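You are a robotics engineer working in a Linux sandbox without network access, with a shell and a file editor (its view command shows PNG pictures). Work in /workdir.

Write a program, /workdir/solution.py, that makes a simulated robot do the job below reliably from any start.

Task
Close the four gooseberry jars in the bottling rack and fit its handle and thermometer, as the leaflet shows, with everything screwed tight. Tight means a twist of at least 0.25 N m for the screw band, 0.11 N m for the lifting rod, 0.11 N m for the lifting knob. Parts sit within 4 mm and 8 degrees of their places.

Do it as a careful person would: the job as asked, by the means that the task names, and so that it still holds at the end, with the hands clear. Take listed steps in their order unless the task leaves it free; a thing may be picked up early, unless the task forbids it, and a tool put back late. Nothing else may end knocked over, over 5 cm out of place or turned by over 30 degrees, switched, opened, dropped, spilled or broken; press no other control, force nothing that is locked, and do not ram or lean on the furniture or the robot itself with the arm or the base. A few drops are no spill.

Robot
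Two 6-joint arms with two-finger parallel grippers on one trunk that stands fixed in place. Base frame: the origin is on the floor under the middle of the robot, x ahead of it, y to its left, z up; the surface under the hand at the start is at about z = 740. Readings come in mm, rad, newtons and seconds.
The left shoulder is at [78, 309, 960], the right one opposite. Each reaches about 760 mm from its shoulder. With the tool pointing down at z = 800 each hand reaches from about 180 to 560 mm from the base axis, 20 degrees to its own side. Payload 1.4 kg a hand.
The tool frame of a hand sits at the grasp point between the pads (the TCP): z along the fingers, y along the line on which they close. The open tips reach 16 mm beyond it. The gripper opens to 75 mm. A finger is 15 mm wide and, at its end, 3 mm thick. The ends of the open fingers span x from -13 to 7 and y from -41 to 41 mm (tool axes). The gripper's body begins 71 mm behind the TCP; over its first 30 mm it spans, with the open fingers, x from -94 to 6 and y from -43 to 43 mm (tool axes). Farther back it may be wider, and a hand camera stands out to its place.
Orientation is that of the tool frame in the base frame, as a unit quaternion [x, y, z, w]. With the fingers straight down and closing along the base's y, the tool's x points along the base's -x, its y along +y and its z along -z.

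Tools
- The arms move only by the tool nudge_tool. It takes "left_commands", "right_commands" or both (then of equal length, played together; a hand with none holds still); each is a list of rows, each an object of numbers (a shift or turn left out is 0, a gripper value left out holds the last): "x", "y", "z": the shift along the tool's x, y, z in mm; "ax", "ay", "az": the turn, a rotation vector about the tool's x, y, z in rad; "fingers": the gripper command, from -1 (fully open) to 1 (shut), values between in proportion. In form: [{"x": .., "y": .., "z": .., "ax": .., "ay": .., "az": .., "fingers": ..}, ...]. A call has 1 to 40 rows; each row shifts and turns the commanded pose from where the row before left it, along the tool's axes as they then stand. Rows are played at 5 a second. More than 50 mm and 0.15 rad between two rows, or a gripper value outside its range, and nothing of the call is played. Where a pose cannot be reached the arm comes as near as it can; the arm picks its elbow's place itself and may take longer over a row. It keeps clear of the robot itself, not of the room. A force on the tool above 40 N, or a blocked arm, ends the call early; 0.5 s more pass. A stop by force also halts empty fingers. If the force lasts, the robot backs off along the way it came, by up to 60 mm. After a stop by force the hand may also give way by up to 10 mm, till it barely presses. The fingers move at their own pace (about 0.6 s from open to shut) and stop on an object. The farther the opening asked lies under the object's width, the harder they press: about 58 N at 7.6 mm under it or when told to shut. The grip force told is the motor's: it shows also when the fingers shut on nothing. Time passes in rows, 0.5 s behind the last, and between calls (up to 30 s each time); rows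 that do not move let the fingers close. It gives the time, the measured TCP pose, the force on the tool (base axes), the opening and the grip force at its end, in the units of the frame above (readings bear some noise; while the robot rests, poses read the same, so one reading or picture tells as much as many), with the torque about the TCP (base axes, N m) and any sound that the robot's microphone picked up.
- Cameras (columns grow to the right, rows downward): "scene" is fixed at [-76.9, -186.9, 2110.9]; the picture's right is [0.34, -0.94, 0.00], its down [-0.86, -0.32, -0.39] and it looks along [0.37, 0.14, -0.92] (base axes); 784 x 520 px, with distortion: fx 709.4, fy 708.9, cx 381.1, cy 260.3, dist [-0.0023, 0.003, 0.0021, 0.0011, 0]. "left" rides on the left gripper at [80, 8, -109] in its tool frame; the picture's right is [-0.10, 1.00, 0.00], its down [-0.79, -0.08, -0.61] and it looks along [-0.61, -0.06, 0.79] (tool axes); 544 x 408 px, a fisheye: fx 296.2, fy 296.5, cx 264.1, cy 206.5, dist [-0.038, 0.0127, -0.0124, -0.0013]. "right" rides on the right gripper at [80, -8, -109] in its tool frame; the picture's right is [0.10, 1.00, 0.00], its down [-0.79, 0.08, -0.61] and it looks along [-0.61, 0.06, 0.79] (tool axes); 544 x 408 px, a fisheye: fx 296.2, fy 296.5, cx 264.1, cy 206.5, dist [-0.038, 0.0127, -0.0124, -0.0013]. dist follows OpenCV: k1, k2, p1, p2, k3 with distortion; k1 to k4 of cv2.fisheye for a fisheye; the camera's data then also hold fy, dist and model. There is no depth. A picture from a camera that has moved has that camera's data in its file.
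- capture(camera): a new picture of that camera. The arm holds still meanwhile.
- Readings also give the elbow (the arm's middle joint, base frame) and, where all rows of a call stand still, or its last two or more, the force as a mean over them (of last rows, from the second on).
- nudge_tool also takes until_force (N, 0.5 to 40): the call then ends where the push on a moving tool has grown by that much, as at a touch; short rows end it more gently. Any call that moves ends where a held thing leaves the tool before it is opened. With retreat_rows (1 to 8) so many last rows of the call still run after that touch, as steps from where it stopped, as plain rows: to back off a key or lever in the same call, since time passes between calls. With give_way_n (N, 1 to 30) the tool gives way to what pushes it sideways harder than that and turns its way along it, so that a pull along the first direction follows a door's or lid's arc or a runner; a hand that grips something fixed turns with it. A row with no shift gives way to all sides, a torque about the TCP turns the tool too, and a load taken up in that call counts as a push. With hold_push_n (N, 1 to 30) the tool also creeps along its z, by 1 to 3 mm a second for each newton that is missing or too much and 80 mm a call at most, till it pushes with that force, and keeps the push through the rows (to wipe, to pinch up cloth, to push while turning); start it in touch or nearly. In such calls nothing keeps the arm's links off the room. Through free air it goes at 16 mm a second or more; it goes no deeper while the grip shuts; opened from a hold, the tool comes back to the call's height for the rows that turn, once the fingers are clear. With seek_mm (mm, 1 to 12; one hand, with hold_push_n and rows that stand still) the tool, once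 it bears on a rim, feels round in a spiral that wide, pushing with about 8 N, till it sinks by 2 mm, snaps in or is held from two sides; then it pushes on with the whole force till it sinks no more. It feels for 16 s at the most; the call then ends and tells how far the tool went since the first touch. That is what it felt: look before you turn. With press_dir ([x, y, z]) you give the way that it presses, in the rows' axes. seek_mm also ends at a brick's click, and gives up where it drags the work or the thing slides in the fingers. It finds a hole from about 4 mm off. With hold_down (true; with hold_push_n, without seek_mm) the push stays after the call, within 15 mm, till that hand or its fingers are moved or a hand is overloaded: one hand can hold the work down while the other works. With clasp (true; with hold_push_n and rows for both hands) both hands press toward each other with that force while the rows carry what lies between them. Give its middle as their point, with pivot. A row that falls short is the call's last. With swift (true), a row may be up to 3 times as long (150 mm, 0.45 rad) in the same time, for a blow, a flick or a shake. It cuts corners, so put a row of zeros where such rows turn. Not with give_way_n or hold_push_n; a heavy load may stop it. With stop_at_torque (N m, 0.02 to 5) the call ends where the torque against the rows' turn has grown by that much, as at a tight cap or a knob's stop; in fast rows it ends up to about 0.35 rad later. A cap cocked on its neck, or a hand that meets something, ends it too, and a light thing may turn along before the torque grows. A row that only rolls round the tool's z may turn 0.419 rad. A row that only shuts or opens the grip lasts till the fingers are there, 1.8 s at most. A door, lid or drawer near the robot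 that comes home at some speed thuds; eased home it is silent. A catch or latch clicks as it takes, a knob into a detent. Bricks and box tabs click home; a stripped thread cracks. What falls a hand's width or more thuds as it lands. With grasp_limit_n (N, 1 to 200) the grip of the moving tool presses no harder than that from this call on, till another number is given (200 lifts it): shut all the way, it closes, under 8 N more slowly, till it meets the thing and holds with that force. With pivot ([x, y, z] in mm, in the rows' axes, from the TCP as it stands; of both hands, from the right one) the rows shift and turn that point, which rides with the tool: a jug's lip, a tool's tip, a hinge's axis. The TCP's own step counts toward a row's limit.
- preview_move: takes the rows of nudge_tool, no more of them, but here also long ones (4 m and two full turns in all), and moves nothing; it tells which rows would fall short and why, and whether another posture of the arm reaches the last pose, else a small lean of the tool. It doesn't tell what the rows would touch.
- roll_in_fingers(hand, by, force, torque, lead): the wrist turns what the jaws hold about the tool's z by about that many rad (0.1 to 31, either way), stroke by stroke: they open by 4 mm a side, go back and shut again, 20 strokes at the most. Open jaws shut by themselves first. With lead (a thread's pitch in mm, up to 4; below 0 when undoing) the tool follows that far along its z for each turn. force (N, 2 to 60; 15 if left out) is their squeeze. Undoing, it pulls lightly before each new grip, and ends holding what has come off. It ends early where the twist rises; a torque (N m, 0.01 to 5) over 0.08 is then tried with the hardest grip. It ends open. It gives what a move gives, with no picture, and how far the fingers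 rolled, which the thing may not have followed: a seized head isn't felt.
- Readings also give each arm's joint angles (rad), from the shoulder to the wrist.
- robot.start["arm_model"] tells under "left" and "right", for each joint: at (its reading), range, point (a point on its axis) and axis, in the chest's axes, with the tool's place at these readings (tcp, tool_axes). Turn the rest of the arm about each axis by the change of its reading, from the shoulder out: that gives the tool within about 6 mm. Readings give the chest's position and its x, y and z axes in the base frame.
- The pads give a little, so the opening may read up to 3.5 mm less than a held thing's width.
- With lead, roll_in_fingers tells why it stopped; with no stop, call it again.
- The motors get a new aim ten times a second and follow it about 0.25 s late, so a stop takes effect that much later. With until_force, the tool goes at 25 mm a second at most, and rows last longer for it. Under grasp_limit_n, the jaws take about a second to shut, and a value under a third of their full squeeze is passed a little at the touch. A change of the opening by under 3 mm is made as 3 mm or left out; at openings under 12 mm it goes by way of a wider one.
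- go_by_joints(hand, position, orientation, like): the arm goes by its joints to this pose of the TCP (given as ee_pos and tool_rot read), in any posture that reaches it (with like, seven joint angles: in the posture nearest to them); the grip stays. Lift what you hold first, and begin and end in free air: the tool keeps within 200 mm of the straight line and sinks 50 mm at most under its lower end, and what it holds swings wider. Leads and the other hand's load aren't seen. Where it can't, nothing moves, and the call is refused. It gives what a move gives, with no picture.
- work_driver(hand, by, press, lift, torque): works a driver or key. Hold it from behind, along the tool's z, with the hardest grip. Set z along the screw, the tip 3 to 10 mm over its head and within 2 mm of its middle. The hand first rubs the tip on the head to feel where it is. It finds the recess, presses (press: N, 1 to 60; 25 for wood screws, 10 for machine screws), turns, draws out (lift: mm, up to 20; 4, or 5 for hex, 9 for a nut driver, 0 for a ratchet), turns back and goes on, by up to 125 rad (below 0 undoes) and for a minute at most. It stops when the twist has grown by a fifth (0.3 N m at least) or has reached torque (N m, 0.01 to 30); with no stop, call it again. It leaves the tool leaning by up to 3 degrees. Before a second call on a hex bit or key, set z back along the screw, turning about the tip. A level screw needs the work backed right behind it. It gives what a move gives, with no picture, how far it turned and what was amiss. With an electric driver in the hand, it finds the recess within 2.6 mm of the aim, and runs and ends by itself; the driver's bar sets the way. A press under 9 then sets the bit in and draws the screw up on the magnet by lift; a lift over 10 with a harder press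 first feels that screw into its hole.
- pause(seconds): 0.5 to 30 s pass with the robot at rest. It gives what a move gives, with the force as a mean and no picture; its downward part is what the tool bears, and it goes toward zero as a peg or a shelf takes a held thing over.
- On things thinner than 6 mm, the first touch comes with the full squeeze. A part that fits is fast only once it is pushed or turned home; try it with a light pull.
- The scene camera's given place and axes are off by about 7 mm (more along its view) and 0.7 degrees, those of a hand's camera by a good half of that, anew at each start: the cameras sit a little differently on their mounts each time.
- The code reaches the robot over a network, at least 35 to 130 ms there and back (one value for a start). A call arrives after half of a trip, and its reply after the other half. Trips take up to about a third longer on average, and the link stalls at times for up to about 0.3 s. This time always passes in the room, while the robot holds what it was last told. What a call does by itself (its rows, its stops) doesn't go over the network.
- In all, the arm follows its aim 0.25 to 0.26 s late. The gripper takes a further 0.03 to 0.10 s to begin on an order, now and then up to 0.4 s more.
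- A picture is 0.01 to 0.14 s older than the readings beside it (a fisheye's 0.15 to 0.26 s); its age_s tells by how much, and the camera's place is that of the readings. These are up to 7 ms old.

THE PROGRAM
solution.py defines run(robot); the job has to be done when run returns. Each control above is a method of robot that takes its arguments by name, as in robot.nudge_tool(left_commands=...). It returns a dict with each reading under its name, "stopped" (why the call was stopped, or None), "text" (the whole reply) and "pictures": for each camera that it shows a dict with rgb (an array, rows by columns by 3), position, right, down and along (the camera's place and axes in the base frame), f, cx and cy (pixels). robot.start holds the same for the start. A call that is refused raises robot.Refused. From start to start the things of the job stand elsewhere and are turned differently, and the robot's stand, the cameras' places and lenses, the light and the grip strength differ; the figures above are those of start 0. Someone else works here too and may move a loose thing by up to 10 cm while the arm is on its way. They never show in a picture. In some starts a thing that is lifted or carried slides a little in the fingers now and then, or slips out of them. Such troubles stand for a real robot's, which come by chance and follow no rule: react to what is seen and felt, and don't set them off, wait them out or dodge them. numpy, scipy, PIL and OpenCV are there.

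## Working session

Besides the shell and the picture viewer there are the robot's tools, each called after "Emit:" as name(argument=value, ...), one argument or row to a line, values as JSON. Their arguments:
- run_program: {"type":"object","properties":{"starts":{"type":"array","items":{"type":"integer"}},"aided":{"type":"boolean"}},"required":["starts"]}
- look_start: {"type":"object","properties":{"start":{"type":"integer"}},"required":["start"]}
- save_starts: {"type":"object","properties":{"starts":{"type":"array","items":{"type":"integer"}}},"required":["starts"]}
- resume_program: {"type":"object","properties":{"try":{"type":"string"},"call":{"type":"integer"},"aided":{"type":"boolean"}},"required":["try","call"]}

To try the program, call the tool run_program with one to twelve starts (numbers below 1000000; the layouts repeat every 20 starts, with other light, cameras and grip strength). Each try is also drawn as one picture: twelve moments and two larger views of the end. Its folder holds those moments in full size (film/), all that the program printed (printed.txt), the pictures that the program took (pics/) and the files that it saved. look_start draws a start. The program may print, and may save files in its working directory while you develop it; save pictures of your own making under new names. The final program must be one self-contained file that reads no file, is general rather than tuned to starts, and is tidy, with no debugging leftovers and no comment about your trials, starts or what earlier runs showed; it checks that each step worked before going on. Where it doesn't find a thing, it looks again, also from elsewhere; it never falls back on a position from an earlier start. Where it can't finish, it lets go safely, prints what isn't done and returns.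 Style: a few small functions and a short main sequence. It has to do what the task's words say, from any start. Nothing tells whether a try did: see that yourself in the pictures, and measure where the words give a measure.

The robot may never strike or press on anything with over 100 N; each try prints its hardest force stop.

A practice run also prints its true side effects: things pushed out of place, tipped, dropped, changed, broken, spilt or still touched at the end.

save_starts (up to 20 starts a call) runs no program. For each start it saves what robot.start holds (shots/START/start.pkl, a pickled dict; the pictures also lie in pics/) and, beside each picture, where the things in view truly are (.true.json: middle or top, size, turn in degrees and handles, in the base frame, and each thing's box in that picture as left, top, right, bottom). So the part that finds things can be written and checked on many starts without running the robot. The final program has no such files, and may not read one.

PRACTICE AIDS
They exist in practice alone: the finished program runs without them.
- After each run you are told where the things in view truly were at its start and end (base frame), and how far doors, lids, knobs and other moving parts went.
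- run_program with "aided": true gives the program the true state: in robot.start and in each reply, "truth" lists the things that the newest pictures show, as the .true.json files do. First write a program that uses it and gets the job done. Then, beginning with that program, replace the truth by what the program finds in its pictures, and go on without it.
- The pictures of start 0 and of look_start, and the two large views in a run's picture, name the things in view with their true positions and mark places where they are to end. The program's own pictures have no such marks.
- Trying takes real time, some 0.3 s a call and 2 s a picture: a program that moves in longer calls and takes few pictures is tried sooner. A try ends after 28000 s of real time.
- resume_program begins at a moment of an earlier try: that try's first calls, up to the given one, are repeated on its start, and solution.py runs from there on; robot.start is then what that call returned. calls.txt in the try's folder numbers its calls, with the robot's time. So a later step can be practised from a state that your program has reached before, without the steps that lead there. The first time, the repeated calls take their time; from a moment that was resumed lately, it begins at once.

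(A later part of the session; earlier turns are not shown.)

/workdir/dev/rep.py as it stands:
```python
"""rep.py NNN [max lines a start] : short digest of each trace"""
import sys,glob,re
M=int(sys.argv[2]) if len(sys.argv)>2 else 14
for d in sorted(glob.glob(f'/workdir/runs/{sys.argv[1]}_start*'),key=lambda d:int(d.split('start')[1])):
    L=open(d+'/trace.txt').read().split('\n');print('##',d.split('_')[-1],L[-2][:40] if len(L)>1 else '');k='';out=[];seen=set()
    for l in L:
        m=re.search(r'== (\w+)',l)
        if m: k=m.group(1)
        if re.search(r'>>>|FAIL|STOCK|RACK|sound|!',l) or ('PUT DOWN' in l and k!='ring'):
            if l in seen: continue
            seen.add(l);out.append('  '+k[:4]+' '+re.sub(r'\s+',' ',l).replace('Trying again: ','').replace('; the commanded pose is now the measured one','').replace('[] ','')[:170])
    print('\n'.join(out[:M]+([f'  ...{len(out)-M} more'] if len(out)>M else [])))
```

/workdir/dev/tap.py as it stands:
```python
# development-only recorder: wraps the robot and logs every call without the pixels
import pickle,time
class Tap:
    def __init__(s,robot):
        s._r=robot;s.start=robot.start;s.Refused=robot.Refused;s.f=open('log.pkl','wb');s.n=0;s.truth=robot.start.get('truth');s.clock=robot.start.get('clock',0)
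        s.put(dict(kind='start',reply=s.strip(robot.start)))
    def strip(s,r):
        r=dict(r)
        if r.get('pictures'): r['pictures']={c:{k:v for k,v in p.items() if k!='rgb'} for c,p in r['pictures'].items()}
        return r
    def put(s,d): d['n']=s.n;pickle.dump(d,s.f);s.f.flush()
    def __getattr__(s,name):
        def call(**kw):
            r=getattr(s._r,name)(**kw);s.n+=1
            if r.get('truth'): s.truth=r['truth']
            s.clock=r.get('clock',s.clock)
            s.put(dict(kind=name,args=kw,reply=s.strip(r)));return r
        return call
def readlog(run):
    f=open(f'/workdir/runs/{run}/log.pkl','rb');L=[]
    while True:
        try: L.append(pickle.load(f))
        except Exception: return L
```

```bash
cd /workdir && python dev/rep.py 065 13 | sed 's/np.float64//g' | cut -c1-150
```

```text
## start81 1597  2398 end cpu 311
  ring  188 351 >>> the fingers did not get the ring.
  ring  455 804 >>> the ring does not go over the lip.
  ring  459 811 RACK found [0. 0. 0.][0. 0. 0.] [(0.3), (0.94), (0.3), (0.3)]
  ther  940 1550 >>> the thermometer does not seem to sit right.
  ther  945 1563 RACK found [0. 0. 0.][0. 0. 0.] [(0.34), (0.94), (0.29), (0.36)]
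  ther  949 1569 inspect FAIL thermometer [508.6 -72.6 881. ] [0.14, array([509. , -69.4, 736.2]), 0] truth[522.0, -70.0, 811.0]739.0 y-129.0 t13
  ther  949 1569 >>> the thermometer is not where it was.
  ther  983 1607 STOCK the(355,-135,86)
  ther  987 1620 inspect FAIL thermometer [ 355.2 -135.2 745.4] [0.27, array([ 485.8, -146.3, 742.2]), 87] 
  ther  987 1620 >>> the thermometer is not where it was.
  ther 1021 1658 STOCK the(344,-2,89)
  ther 1025 1689 inspect FAIL thermometer [344.1 -2. 740.7] [0.26, array([339.1, 22.8, 750.3]), 90] 
  ther 1025 1689 >>> the thermometer is not where it was.
  ...41 more
## start82 1240  2218 end cpu 284
  jar  135 289 >>> the jar has slipped.
  jar  145 305 PUT DOWN jar [ 365.9 -279.9 775.3] lean 90
  jar  167 372 PUT DOWN jar [ 359.1 -280. 778.9] lean 1
  ring  303 600 >>> the fingers did not get the ring.
  lid  602 1076 RACK found [0. 0. 0.][0. 0. 0.] [(0.73), (0.33), (0.19), (0.34)]
  lid  604 1084 >>> the left hand cannot reach [ 459. -126. 867.].
  lid  615 1102 PUT DOWN lid [438.8 221.9 748.5] lean 0
  knob 1239 2214 >>> All done.
## start83 1339  2203 end cpu 242
  jar  180 319 >>> the right hand has met something on its way down.
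  jar  189 332 PUT DOWN jar [ 502.2 -340.3 791.7] lean 1
  knob 1108 1834 inspect FAIL knob [459. 175.6 769.7] [0.0, array([435.8, 192.1, 756.3]), 24] 
  knob 1108 1834 >>> the knob is not where it was.
  knob 1338 2199 >>> All done.
## start86 1196  2132 end cpu 332
  ring  196 390 >>> the fingers did not get the ring.
  knob  997 1763 PUT DOWN knob [357.2 462.2 773. ] lean 105
  knob 1195 2129 >>> All done.
## start87 1455  2491 end cpu 597
  jar  90 231 PUT DOWN jar [359.9 80.5 776.9] lean 0
  jar  150 336 inspect FAIL jar [ 615.6 -135.6 779.9] [0.23, array([ 613.4, -138.4, 750.1]), 0] truth[620.0, -137.0, 786.0]750.0 y-90.0 t0
  jar  150 336 >>> the jar is not where it was.
  jar  184 376 STOCK 
  jar  188 414 inspect FAIL jar [ 710.3 -140.8 769.5] [0.09, array([ 709.9, -160.4, 758.2]), 14] 
  jar  188 414 >>> the jar is not where it was.
  jar  222 454 STOCK jar(730,-200,0)
  jar  247 525 PUT DOWN jar [ 565.8 -320.8 771.6] lean 1
  jar  307 600 STOCK 
  jar  307 600 >>> no jar is to be seen.
  jar  341 665 STOCK jar(614,-136,0)
  ring  408 788 >>> the left hand has met something on its way down.
  ring  469 880 ! left stopped in row 7 (left hand): the held thing left the tool [415.6 184.2 839.2]
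  ...7 more
## start90 1555  2471 end cpu 416
  ring  184 361 >>> the fingers did not get the ring.
  ring  327 599 >>> the ring does not seem to sit right.
  ring  331 605 RACK found [0. 0. 0.][0. 0. 0.] [(0.3), (0.77), (0.37), (0.3)]
  ring  347 633 >>> the fingers did not get the ring.
  ring  352 646 RACK found [0. 0. 0.][0. 0. 0.] [(0.3), (0.86), (0.32), (0.27)]
  ring  391 720 ! left stopped in row 3 (left hand): the held thing left the tool [311.4 84.4 771.3]
  ther  902 1544 >>> the thermometer does not seem to sit right.
  ther  907 1558 RACK found [0. 0. 0.][0. 0. 0.] [(0.31), (0.94), (0.31), (0.33)]
  ther  911 1563 inspect FAIL thermometer [517.3 -27.4 881. ] [0.0, array([503.5, -30.4, 737.2]), 0] 
  ther  911 1563 >>> the thermometer is not where it was.
  ther  945 1603 STOCK the(362,43,91)
  ther  950 1633 inspect FAIL thermometer [361.9 43.4 756.4] [0.24, array([355.4, -81.8, 751.2]), 92] 
  ther  950 1633 >>> the thermometer is not where it was.
  ...46 more
## start92 1076  2047 end cpu 341
  knob  950 1752 PUT DOWN knob [362.3 383.6 759.7] lean 105
  knob 1075 2042 >>> All done.
## start94 1280  2120 end cpu 234
  ring  217 382 ! right stopped in row 4 (right hand): the held thing left the tool [ 580.6 -198.3 836.4]
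  ring  217 382 >>> the ring has slipped.
  ring  222 391 RACK found [0. 0. 0.][0. 0. 0.] [(0.96), (0.96), (0.96), (0.96)]
  ring  226 398 inspect FAIL ring [ 587.2 -216.5 752.1] [0.12, array([ 586.7, -219.2, 755.8]), 12] truth[585.0, -216.0, 820.0]818.0 y-156.0 t0
  ring  226 398 >>> the ring is not where it was.
  ring  259 436 STOCK rin(583,-218,2)
  lid  544 882 >>> the fingers did not get the lid.
  lid  562 910 >>> the fingers did not get the lid.
  lid  595 957 inspect FAIL lid [513.7 211.7 751.6] [0.07, array([517.9, 205.8, 747. ]), 37] 
  lid  595 957 >>> the lid is not where it was.
  lid  627 992 STOCK lid(602,250,0)
  band  911 1445 >>> the band does not seem to sit right.
  band  915 1452 RACK found [0. 0. 0.][0. 0. 0.] [(0.35), (1.0), (0.35), (0.39)]
  ...1 more
## start97 1191  2093 end cpu 221
  ring  219 413 ! left stopped in row 1 (left hand): the held thing left the tool [538.7 113.4 772.1]
  ring  219 413 >>> the ring has slipped.
  ring  411 755 >>> the fingers did not get the ring.
  ring  415 765 inspect FAIL ring [286.9 180.2 764.5] [0.11, array([289.2, 179.3, 749.9]), 0] 
  ring  415 765 >>> the ring is not where it was.
  ring  447 800 STOCK rin(327,134,27)
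  ring  462 829 >>> the fingers did not get the ring.
  lid  570 997 >>> the fingers did not get the lid.
  lid  574 1004 inspect FAIL lid [361.6 254.8 762.7] [0.07, array([372.3, 276.6, 736. ]), 48] 
  lid  574 1004 >>> the lid is not where it was.
  lid  607 1040 STOCK lid(414,239,0)
  knob 1190 2089 >>> All done.
## start99 1174  2087 end cpu 248
  jar  115 246 RACK found [0. 0. 0.][0. 0. 0.] [(0.96), (0.91), (0.32), (0.18)]
  ring  239 446 >>> the fingers did not get the ring.
  ring  278 508 ! left stopped in row 1 (left hand): the force on the tool passed its limit at 40 N (the readings are from after the stop) [345.9 181.
  ring  386 693 ! left stopped in row 2 (left hand): the held thing left the tool [472.3 269.6 796.8]
  ring  387 694 >>> the ring has slipped.
  ring  432 760 >>> the fingers did not get the ring.
  knob 1173 2083 >>> All done.
```

```bash
cd /workdir && wc -l src/*.py && cat build.py
```

```text
  104 src/a_geo.py
  265 src/b_arm.py
   70 src/c_hand.py
  171 src/c_view.py
  197 src/d_rack.py
   96 src/e_parts.py
  360 src/f_find.py
  173 src/g_plan.py
  238 src/h_look.py
  310 src/i_work.py
   93 src/j_job.py
 2077 total
"""build.py [dev]: concatenate src/*.py into solution.py (dev: with the tracing hooks)."""
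import glob,sys
text=''.join(open(f).read() for f in sorted(glob.glob('/workdir/src/[a-y]_*.py')))
if len(sys.argv)>1:
    text+='\n\n'+open('/workdir/dev/tap.py').read()+'\n'+open('/workdir/dev/hooks.py').read()
    for f in sys.argv[2:]: text+='\n'+open(f).read()
open('/workdir/solution.py','w').write(text);print(len(text.split('\n')),'lines')
```

```bash
cd /workdir && cat src/i_work.py src/j_job.py
```

```text
# ---------------------------------------------------------------- handling the parts

class Fitting:
    """How a part goes on its base: the height of its foot when let go, how far it sinks in on the way there,
    how much farther it is screwed, by about what angle, and the twist at which the screwing ends."""

    def __init__(self, base, height, depth, thread=0, angle=0, twist=0):
        self.base, self.height, self.depth, self.thread, self.angle, self.twist = base, height, depth, thread, angle, twist


FITTINGS = {JAR: Fitting(POCKET, 8, 20), RING: Fitting(JAR, 70, 3), LID: Fitting(RING, -5, 8),
            BAND: Fitting(RING, -6, 12, 6, 555, 0.35), THERMOMETER: Fitting(TUBE, 8, 42),
            ROD: Fitting(STUD, 27, 6, 7.5, 2150, 0.2), KNOB: Fitting(ROD, 116.5, 4.5, 7.5, 2150, 0.2)}
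TRIES = [(0, 0), (1.5, 0), (-1.5, 0), (3, 0), (-3, 0), (0, 1.5), (0, -1.5), (1.8, 1.8), (-1.8, -1.8), (1.8, -1.8), (-1.8, 1.8),
         (4.5, 0), (-4.5, 0), (0, 3), (0, -3)]
ASIDE = (0, 4)


class Misfit(Trouble):
    """A part seems to be in its seat, but has to be put in anew."""


class Seat:
    """The place where a part belongs, the correction to it as the hand's camera saw it, and how far the part has been screwed."""

    def __init__(self, kind, base):
        self.kind, self.base, self.fitting = kind, base, FITTINGS[kind]
        self.shift, self.turned = np.zeros(3), 0

    @property
    def home(self):
        return self.base.pose @ frame((self.fitting.height - self.fitting.thread) * UP)

    @property
    def pose(self):
        return shifted(self.home, self.shift + self.fitting.thread * UP)

    def has(self, thing):
        miss = thing.place - Thing(self.kind, self.home).place
        near = np.hypot(*miss[:2]) < (5 if self.kind is RING else 9) and -5 < miss[2] < 4.5 + self.fitting.thread
        return near and lean(thing.pose) < 8 and not thing.misfit


def hover(thing, hold):
    """How far over a grasp the fingertips are clear of the part."""
    return max(thing.top - carry(thing.pose, hold.height * UP)[2] + 15, 25)


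def approach(arm, goal):
    """Bring the open fingers down round a part."""
    arm.glide(over(goal, 19), step=12)
    arm.lower(over(goal, [12, 5.5, 0]))
    arm.settle(goal, 1.2, 3)


def reach_for(scene, arm, thing, hold, grasp, views):
    """Go over a part, make sure that it is still there, and lower the fingers round it."""
    scene.park(but=arm)
    travel(scene, arm, over(thing.pose @ grasp, hover(thing, hold)), width=hold.opening, rest=1)
    views = [view for view in views if view.chain is arm.chain] + [arm.look()]
    refine(views, thing, STANDING if lean(thing.pose) < 0.1 else [2] * 6)
    if refine(views[-1:], thing, [0.7, 0.7, 0.4, 0.01, 0.01, 0.01]) < 0.01:
        raise Trouble(f"the {thing.kind.name} is no longer under the hand")
    goal = thing.pose @ grasp
    approach(arm, over(goal, 3) if hold is WALL else goal)
    if hold is WALL:
        arm.glide(over(goal, -2), step=4)


def take(scene, leg, thing, views):
    arm, hold = leg.arm, leg.hold
    arm.tried.append(thing.pose @ leg.grasp)
    reach_for(scene, arm, thing, hold, leg.grasp, views)
    arm.grip(0, grasp_limit_n=hold.force)
    held = centred(inverse(arm.pose) @ thing.pose, hold)
    if hold in SCOOPS:
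        arm.glide(shifted(arm.pose, 14 * UP), step=4, rest=2)
    if abs(arm.width - hold.width) > 2.5:
        let_go(arm, hold)
        raise Trouble(f"the fingers did not get the {thing.kind.name}")
    arm.load, arm.hold, arm.held, arm.clamped, arm.unsure = thing, hold, held, arm.width, True
    thing.doubts = thing.troubles = 0
    check_load(arm, 0)
    arm.glide(over(arm.pose, 40 if thing.kind is THERMOMETER else 14), step=8)
    arm.glide(reachable(arm, shifted(arm.pose, 12 * UP)), rest=1)
    arm.check_grip()
    arm.tried.pop()


def let_go(arm, hold):
    """Open the fingers and draw them up clear of the part."""
    arm.follow([arm.pose], width=hold.release, rest=2, grasp_limit_n=200)
    arm.load = None
    arm.glide(over(arm.pose, 12), step=8)
    arm.glide(reachable(arm, over(arm.pose, 35), min(arm.angles[2] + 0.05, BENT)), step=15, width=OPEN if hold is WALL else None, rest=1)


def carry_over(scene, arm, end, height, rise):
    """Bring the held part to that height over a pose; returns how it is to be turned there, and a view from there."""
    spins = frame(axes=np.array([spin(yaw) for yaw in arm.hold.yaws]))
    goals = end @ spins @ inverse(arm.held)
    things = scene.around(Thing(arm.load.kind, end), arm.load)
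    costs = [strain(arm, goals, hand_shape(arm.hold.opening), things, height) for height in (rise, 0)]
    costs = np.minimum(costs[0], costs[1] + TIGHT / 2)
    if costs.min() == np.inf:
        raise Trouble(f"the {arm.load.kind.name} cannot be put down as it is held")
    travel(scene, arm, shifted(goals[costs.argmin()], height * UP), rest=1)
    return spins[costs.argmin()], check_load(arm)


def press(arm, goal, height):
    """Lower the hand softly toward a height over a goal; returns the height that it has got to."""
    arm.glide(shifted(goal, height * UP), step=4, rest=1)
    return arm.pose[2, 3] - goal[2, 3]


def aims(arm, goal, rim, offsets):
    """Goals a little to the side of one; for each in turn the part is lifted and brought to just over the rim."""
    for count, offset in enumerate(offsets):
        aim = shifted(goal, spin(heading(goal)) @ [*offset, 0])
        arm.glide(shifted(aim, (rim + (11 if count else 17)) * UP), step=12, rest=1)
        arm.lower(shifted(aim, np.outer(rim + np.array([4] if count else [10, 4]), UP)))
        yield aim
        arm.glide(shifted(arm.pose, (aim[2, 3] + rim + 5 - arm.pose[2, 3]) * UP), step=8)
        arm.check_grip()
    raise Blocked(f"the {arm.load.kind.name} does not go in")


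def push_home(arm, goal, depth):
    """Lower a part into its seat; where it stops on the rim, try a little to the side."""
    entered = max(depth - 4, 0.75 * depth)
    for count, aim in enumerate(aims(arm, goal, depth, TRIES)):
        height = press(arm, aim, max(depth - 8, -3))
        if height < entered:
            height = press(arm, aim, -3)
        if 2 < height < entered:
            height = press(arm, aim, -7)
        if height < (2.6 + 0.3 * count if arm.load.kind is BAND else depth / 2):
            return


def touch(arm, goal, start):
    """Lower the hand in small steps till it stops sinking; returns its height over a goal."""
    height = np.inf
    for aim in np.arange(start, -12, -2.5):
        last, height = height, press(arm, goal, aim)
        if height > max(last - 1, aim + 4):
            break
    return height


def feel_home(arm, goal, depth):
    """Set a part on a stud: it is on where it stops by about a depth lower than on the stud's top, which is felt first."""
    top = depth - 3
    for aim in aims(arm, goal, depth + 2, [ASIDE, *TRIES, ASIDE]):
        height = touch(arm, aim, depth + 3)
        top = max(top, height)
        if height < top - 1.5:
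            height = press(arm, aim, top - depth - 8)
        if height < top - depth - 4.5:
            arm.glide(shifted(arm.pose, 25 * UP), step=8)
            raise Blocked(f"the {arm.load.kind.name} has gone down beside the stud")
        if height < top - depth + 2.1:
            return


def put_in(scene, arm, seat):
    thing, depth = arm.load, seat.fitting.depth
    height = max(depth + 32, max(other.top for other in scene.fixed if other.kind in (POCKET, JAR, LID)) + 12 - seat.pose[2, 3])
    turned, view = carry_over(scene, arm, seat.pose, height, depth + 8)
    if rack_moved(scene, view):
        find_rack(scene, arm)
        turned, view = carry_over(scene, arm, seat.pose, height, depth + 8)
    aim_at(scene, view, seat)
    goal = seat.pose @ turned @ inverse(arm.held)
    if thing.kind is RING:
        goal = shifted(goal, -0.7 * goal[:3, 1])  # the side away from the fingers has to drop past the lip by itself
        arm.glide(shifted(goal, 20 * UP), step=12, rest=1)
        arm.lower(shifted(goal, np.outer([13, 7], UP)))
        press(arm, goal, 0)
    else:
        (feel_home if thing.kind in (ROD, KNOB) else push_home)(arm, goal, depth)
    arm.check_grip()
    thing.pose, thing.misfit, seat.turned = seat.pose, False, 0
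    let_go(arm, arm.hold)


def put_down(scene, arm, end):
    """Lower the held part till it rests on the table or on a board, and let go."""
    thing = arm.load
    goal = end @ carry_over(scene, arm, end, 30, 25)[0] @ inverse(arm.held)
    scene.blocked.append(end[:3, 3])
    arm.lower(shifted(goal, np.outer([18, 7], UP)))
    scene.blocked.pop()
    for height in (-5, -10, -15):
        if press(arm, goal, height) > height + 3:
            break
    thing.pose = arm.pose @ arm.held
    let_go(arm, arm.hold)


def widest_stroke(scene, thing, hold, pose):
    """An arm and its tool poses for a long, easy, clockwise turn about a part."""
    best = (np.inf,)
    for arm in scene.arms:
        costs = worst = strains(scene, arm, hold, pose, thing, 12)
        for count in range(2, 26):
            worst = np.maximum(worst, np.roll(costs, count - 1, 1))
            pitch, first = np.unravel_index(worst.argmin(), worst.shape)
            if worst.min() + 40 / count < best[0]:
                best = worst.min() + 40 / count, arm, pose @ hold.grasps[pitch, first - np.arange(count)]
    if best[0] == np.inf:
        raise Trouble(f"no hand can turn the {thing.kind.name}")
    return best[1:]


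def reach_round(scene, thing, hold, pose):
    """Lower the open fingers of either hand round a seated part that is to end at a pose; returns the arm and its stroke."""
    arm, poses = widest_stroke(scene, thing, hold, pose)
    scene.park(but=arm)
    travel(scene, arm, over(poses[0], hover(thing, hold) + (thing.pose - pose)[2, 3]), width=hold.opening, rest=1)
    check_seated(arm, thing)
    approach(arm, poses[0])
    return arm, poses


def centre_ring(scene, thing):
    """Close the fingers lightly round the jar's neck from two sides: that pushes the ring over the lip."""
    arm, poses = reach_round(scene, thing, NECK, thing.pose)
    arm.grip(0, grasp_limit_n=NECK.force)
    arm.follow([arm.pose], width=NECK.opening, rest=1)
    arm.follow(poses[1:13], rest=1)
    arm.settle(poses[:13][-1], 1.5, 2)
    arm.grip(0)
    width = arm.width
    let_go(arm, NECK)
    if abs(width - NECK.width) > 2.5:
        raise Misfit("the ring does not go over the lip")
    check_seated(arm, thing, 0.36)


def stroke(arm, poses, hold, twist):
    """Grip, turn till the twist has grown by that much, and go back open; returns the angle turned and whether it has."""
    arm.settle(poses[0], 1.5, 2)
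    arm.grip(0, grasp_limit_n=200)
    if abs(arm.width - hold.width) > 3.5:
        let_go(arm, hold)
        raise Trouble("the part to be screwed is not between the fingers")
    stopped = not arm.follow(shifted(poses[1:], (arm.pose[2, 3] - poses[0, 2, 3] - 2) * UP), stop_at_torque=twist)
    reached = np.argmin([np.linalg.norm(gap(arm.pose, pose)[3:]) for pose in poses])
    arm.follow([arm.pose], width=hold.opening - 4, rest=1)
    arm.follow(poses[reached::-1])
    return reached * hold.yaws[1], stopped


def tighten(scene, thing, seat):
    """Screw a part down till strokes in a row end at its twist: two, or where that comes early, more and a look at it."""
    hold, fitting = HOLDS[thing.kind][0], seat.fitting
    end = shifted(seat.home, seat.shift)
    arm, poses = reach_round(scene, thing, hold, end)
    stops, early = 0, True
    while stops < (4 if early else 2) and (stops or seat.turned < fitting.angle + 900):
        angle, stopped = stroke(arm, poses, hold, fitting.twist)
        seat.turned += angle + 5 * (angle > 25)
        stops, early = stops + 1 if stopped and angle < 25 else int(stopped), seat.turned < 0.8 * fitting.angle
    thing.pose = end
    let_go(arm, hold)
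    if not stops:
        raise Misfit(f"the {thing.kind.name} does not get tight")
    if early:
        check_seated(arm, thing)


def next_leg(scene, thing, seat):
    """The leg to a part's seat; where there is none, or where a ring is still on its puck, one to a place on the table."""
    onward = fitter(scene, thing, seat)
    leg, holds = onward(thing.pose), HOLDS[thing.kind]
    if thing.kind is RING and thing.pose[2, 3] > BOARD + 6 and not in_rack(scene.rack, thing.place):
        leg.cost, holds = np.inf, SCOOPS if lean(thing.pose) < 12 else holds
    elif thing.kind is RING:
        holds = [WALL]
    return leg if leg.cost < TIGHT else cheapest([leg] + relay_legs(scene, thing, holds, onward))


def bring(scene, thing, seats):
    """Take a part one step nearer to the first of some seats; once it is in any of them, returns that one."""
    seat = seats[0]
    leg = next_leg(scene, thing, seat)
    views = inspect(scene, leg.arm if leg.cost < np.inf else scene.nearer_arm(thing.place), thing)
    for other in seats:
        if other.has(thing):
            thing.pose = other.pose
            return other
    leg = next_leg(scene, thing, seat)
    if leg.cost == np.inf:
        raise Trouble(f"no hand can take the {thing.kind.name}")
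    take(scene, leg, thing, views)
    if not in_rack(scene.rack, leg.end[:3, 3]):
        put_down(scene, leg.arm, leg.end)
        return None
    try:
        put_in(scene, leg.arm, seat)
    except Blocked:
        leg.arm.unsure = True
        put_in(scene, leg.arm, seat)
    if thing.kind in (JAR, LID, THERMOMETER):
        check_seated(leg.arm, thing)
    return seat


# ---------------------------------------------------------------- the job

def search_again(scene):
    """Look over the whole table for the parts that are unaccounted for."""
    views = [view for arm in scene.arms for view in survey(scene, arm)]
    scene.loose = [thing for thing in scene.loose if likeness(nearest_views(views, thing.place, 4), thing.kind, thing.pose) > 0.03]
    take_stock(scene, views)


def easiest(scene, seat):
    """The loose part that is best brought to a seat; one that lies in the rack or on its side comes first, while there is room."""
    if sum(thing.kind is seat.kind for thing in scene.things) < seat.kind.count:
        search_again(scene)
    things = [thing for thing in scene.loose if thing.kind is seat.kind]
    if not things:
        scene.ruled_out.clear()
        raise Trouble(f"no {seat.kind.name} is to be seen")
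    fallen = [thing for thing in things if in_rack(scene.rack, thing.place)]
    return min(fallen or things, key=lambda thing: next_leg(scene, thing, seat).cost - TIGHT * (lean(thing.pose) > 45))


def free_hands(scene):
    """Put down what a hand still holds; what has slipped out lies somewhere under the hand."""
    for arm in [arm for arm in scene.arms if arm.load]:
        arm.wait(1.5)
        arm.clamped, kind = arm.width, arm.load.kind
        if arm.width > 2.5:
            ends = [end for end, _ in rest_poses(kind, free_spots(scene, arm.load)[:6])]
            shape, spins = arm.shape(), frame(axes=np.array([spin(yaw) for yaw in arm.hold.yaws]))
            put_down(scene, arm, min(ends, key=lambda end: strain(arm, end @ spins @ inverse(arm.held), shape, [], 25).min()))
        else:
            pose = arm.pose @ arm.held
            arm.load.pose, arm.load = resting(kind, pose[:3, :3], carry(pose, kind.middle * UP), BOARD), None


def install(scene, seats):
    """Fetch a part, fit it in one of the open seats and screw it tight; what goes wrong is tried again."""
    thing, troubled = None, False
    for _ in range(20):
        try:
            if troubled:
                free_hands(scene)
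                if thing and in_rack(scene.rack, thing.place):
                    find_rack(scene, scene.nearer_arm(thing.place))
            thing, troubled = thing or easiest(scene, seats[0]), False
            seat = bring(scene, thing, seats)
            if seat:
                if seat.fitting.twist:
                    tighten(scene, thing, seat)
                elif thing.kind is RING:
                    centre_ring(scene, thing)
                scene.loose.remove(thing)
                scene.fixed.append(Thing(thing.kind, seat.home))
                seats.remove(seat)
                return
        except Trouble as trouble:
            print(f"Trying again: {trouble}.")
            troubled = True
            if isinstance(trouble, Misfit):
                thing.misfit = True
            if thing and not in_rack(scene.rack, thing.place) and all(arm.load is not thing for arm in scene.arms):
                thing.troubles += 1
            if isinstance(trouble, Missing) or thing and thing.troubles > 4:
                scene.loose.remove(thing)
                scene.ruled_out.append(thing)
                thing = None
    raise Trouble(f"a {seats[0].kind.name} could not be fitted")


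def clear_away(scene):
    """Leave the hands empty and out of the way."""
    try:
        free_hands(scene)
        scene.park()
    except Trouble as trouble:
        print(f"The hands are not clear: {trouble}.")


def run(robot):
    scene = Scene(robot)
    try:
        get_bearings(scene)
        for kind in KINDS:
            seats = [Seat(kind, base) for base in scene.fixed if base.kind is FITTINGS[kind].base]
            while seats:
                install(scene, seats)
        print("All done.")
    except (Trouble, robot.Refused) as trouble:
        lacking = {kind.name: kind.count - sum(thing.kind is kind for thing in scene.fixed) for kind in KINDS}
        print(f"Not finished: {trouble}. Still to be fitted:", ", ".join(f"{n} x {name}" for name, n in lacking.items() if n))
    clear_away(scene)
```

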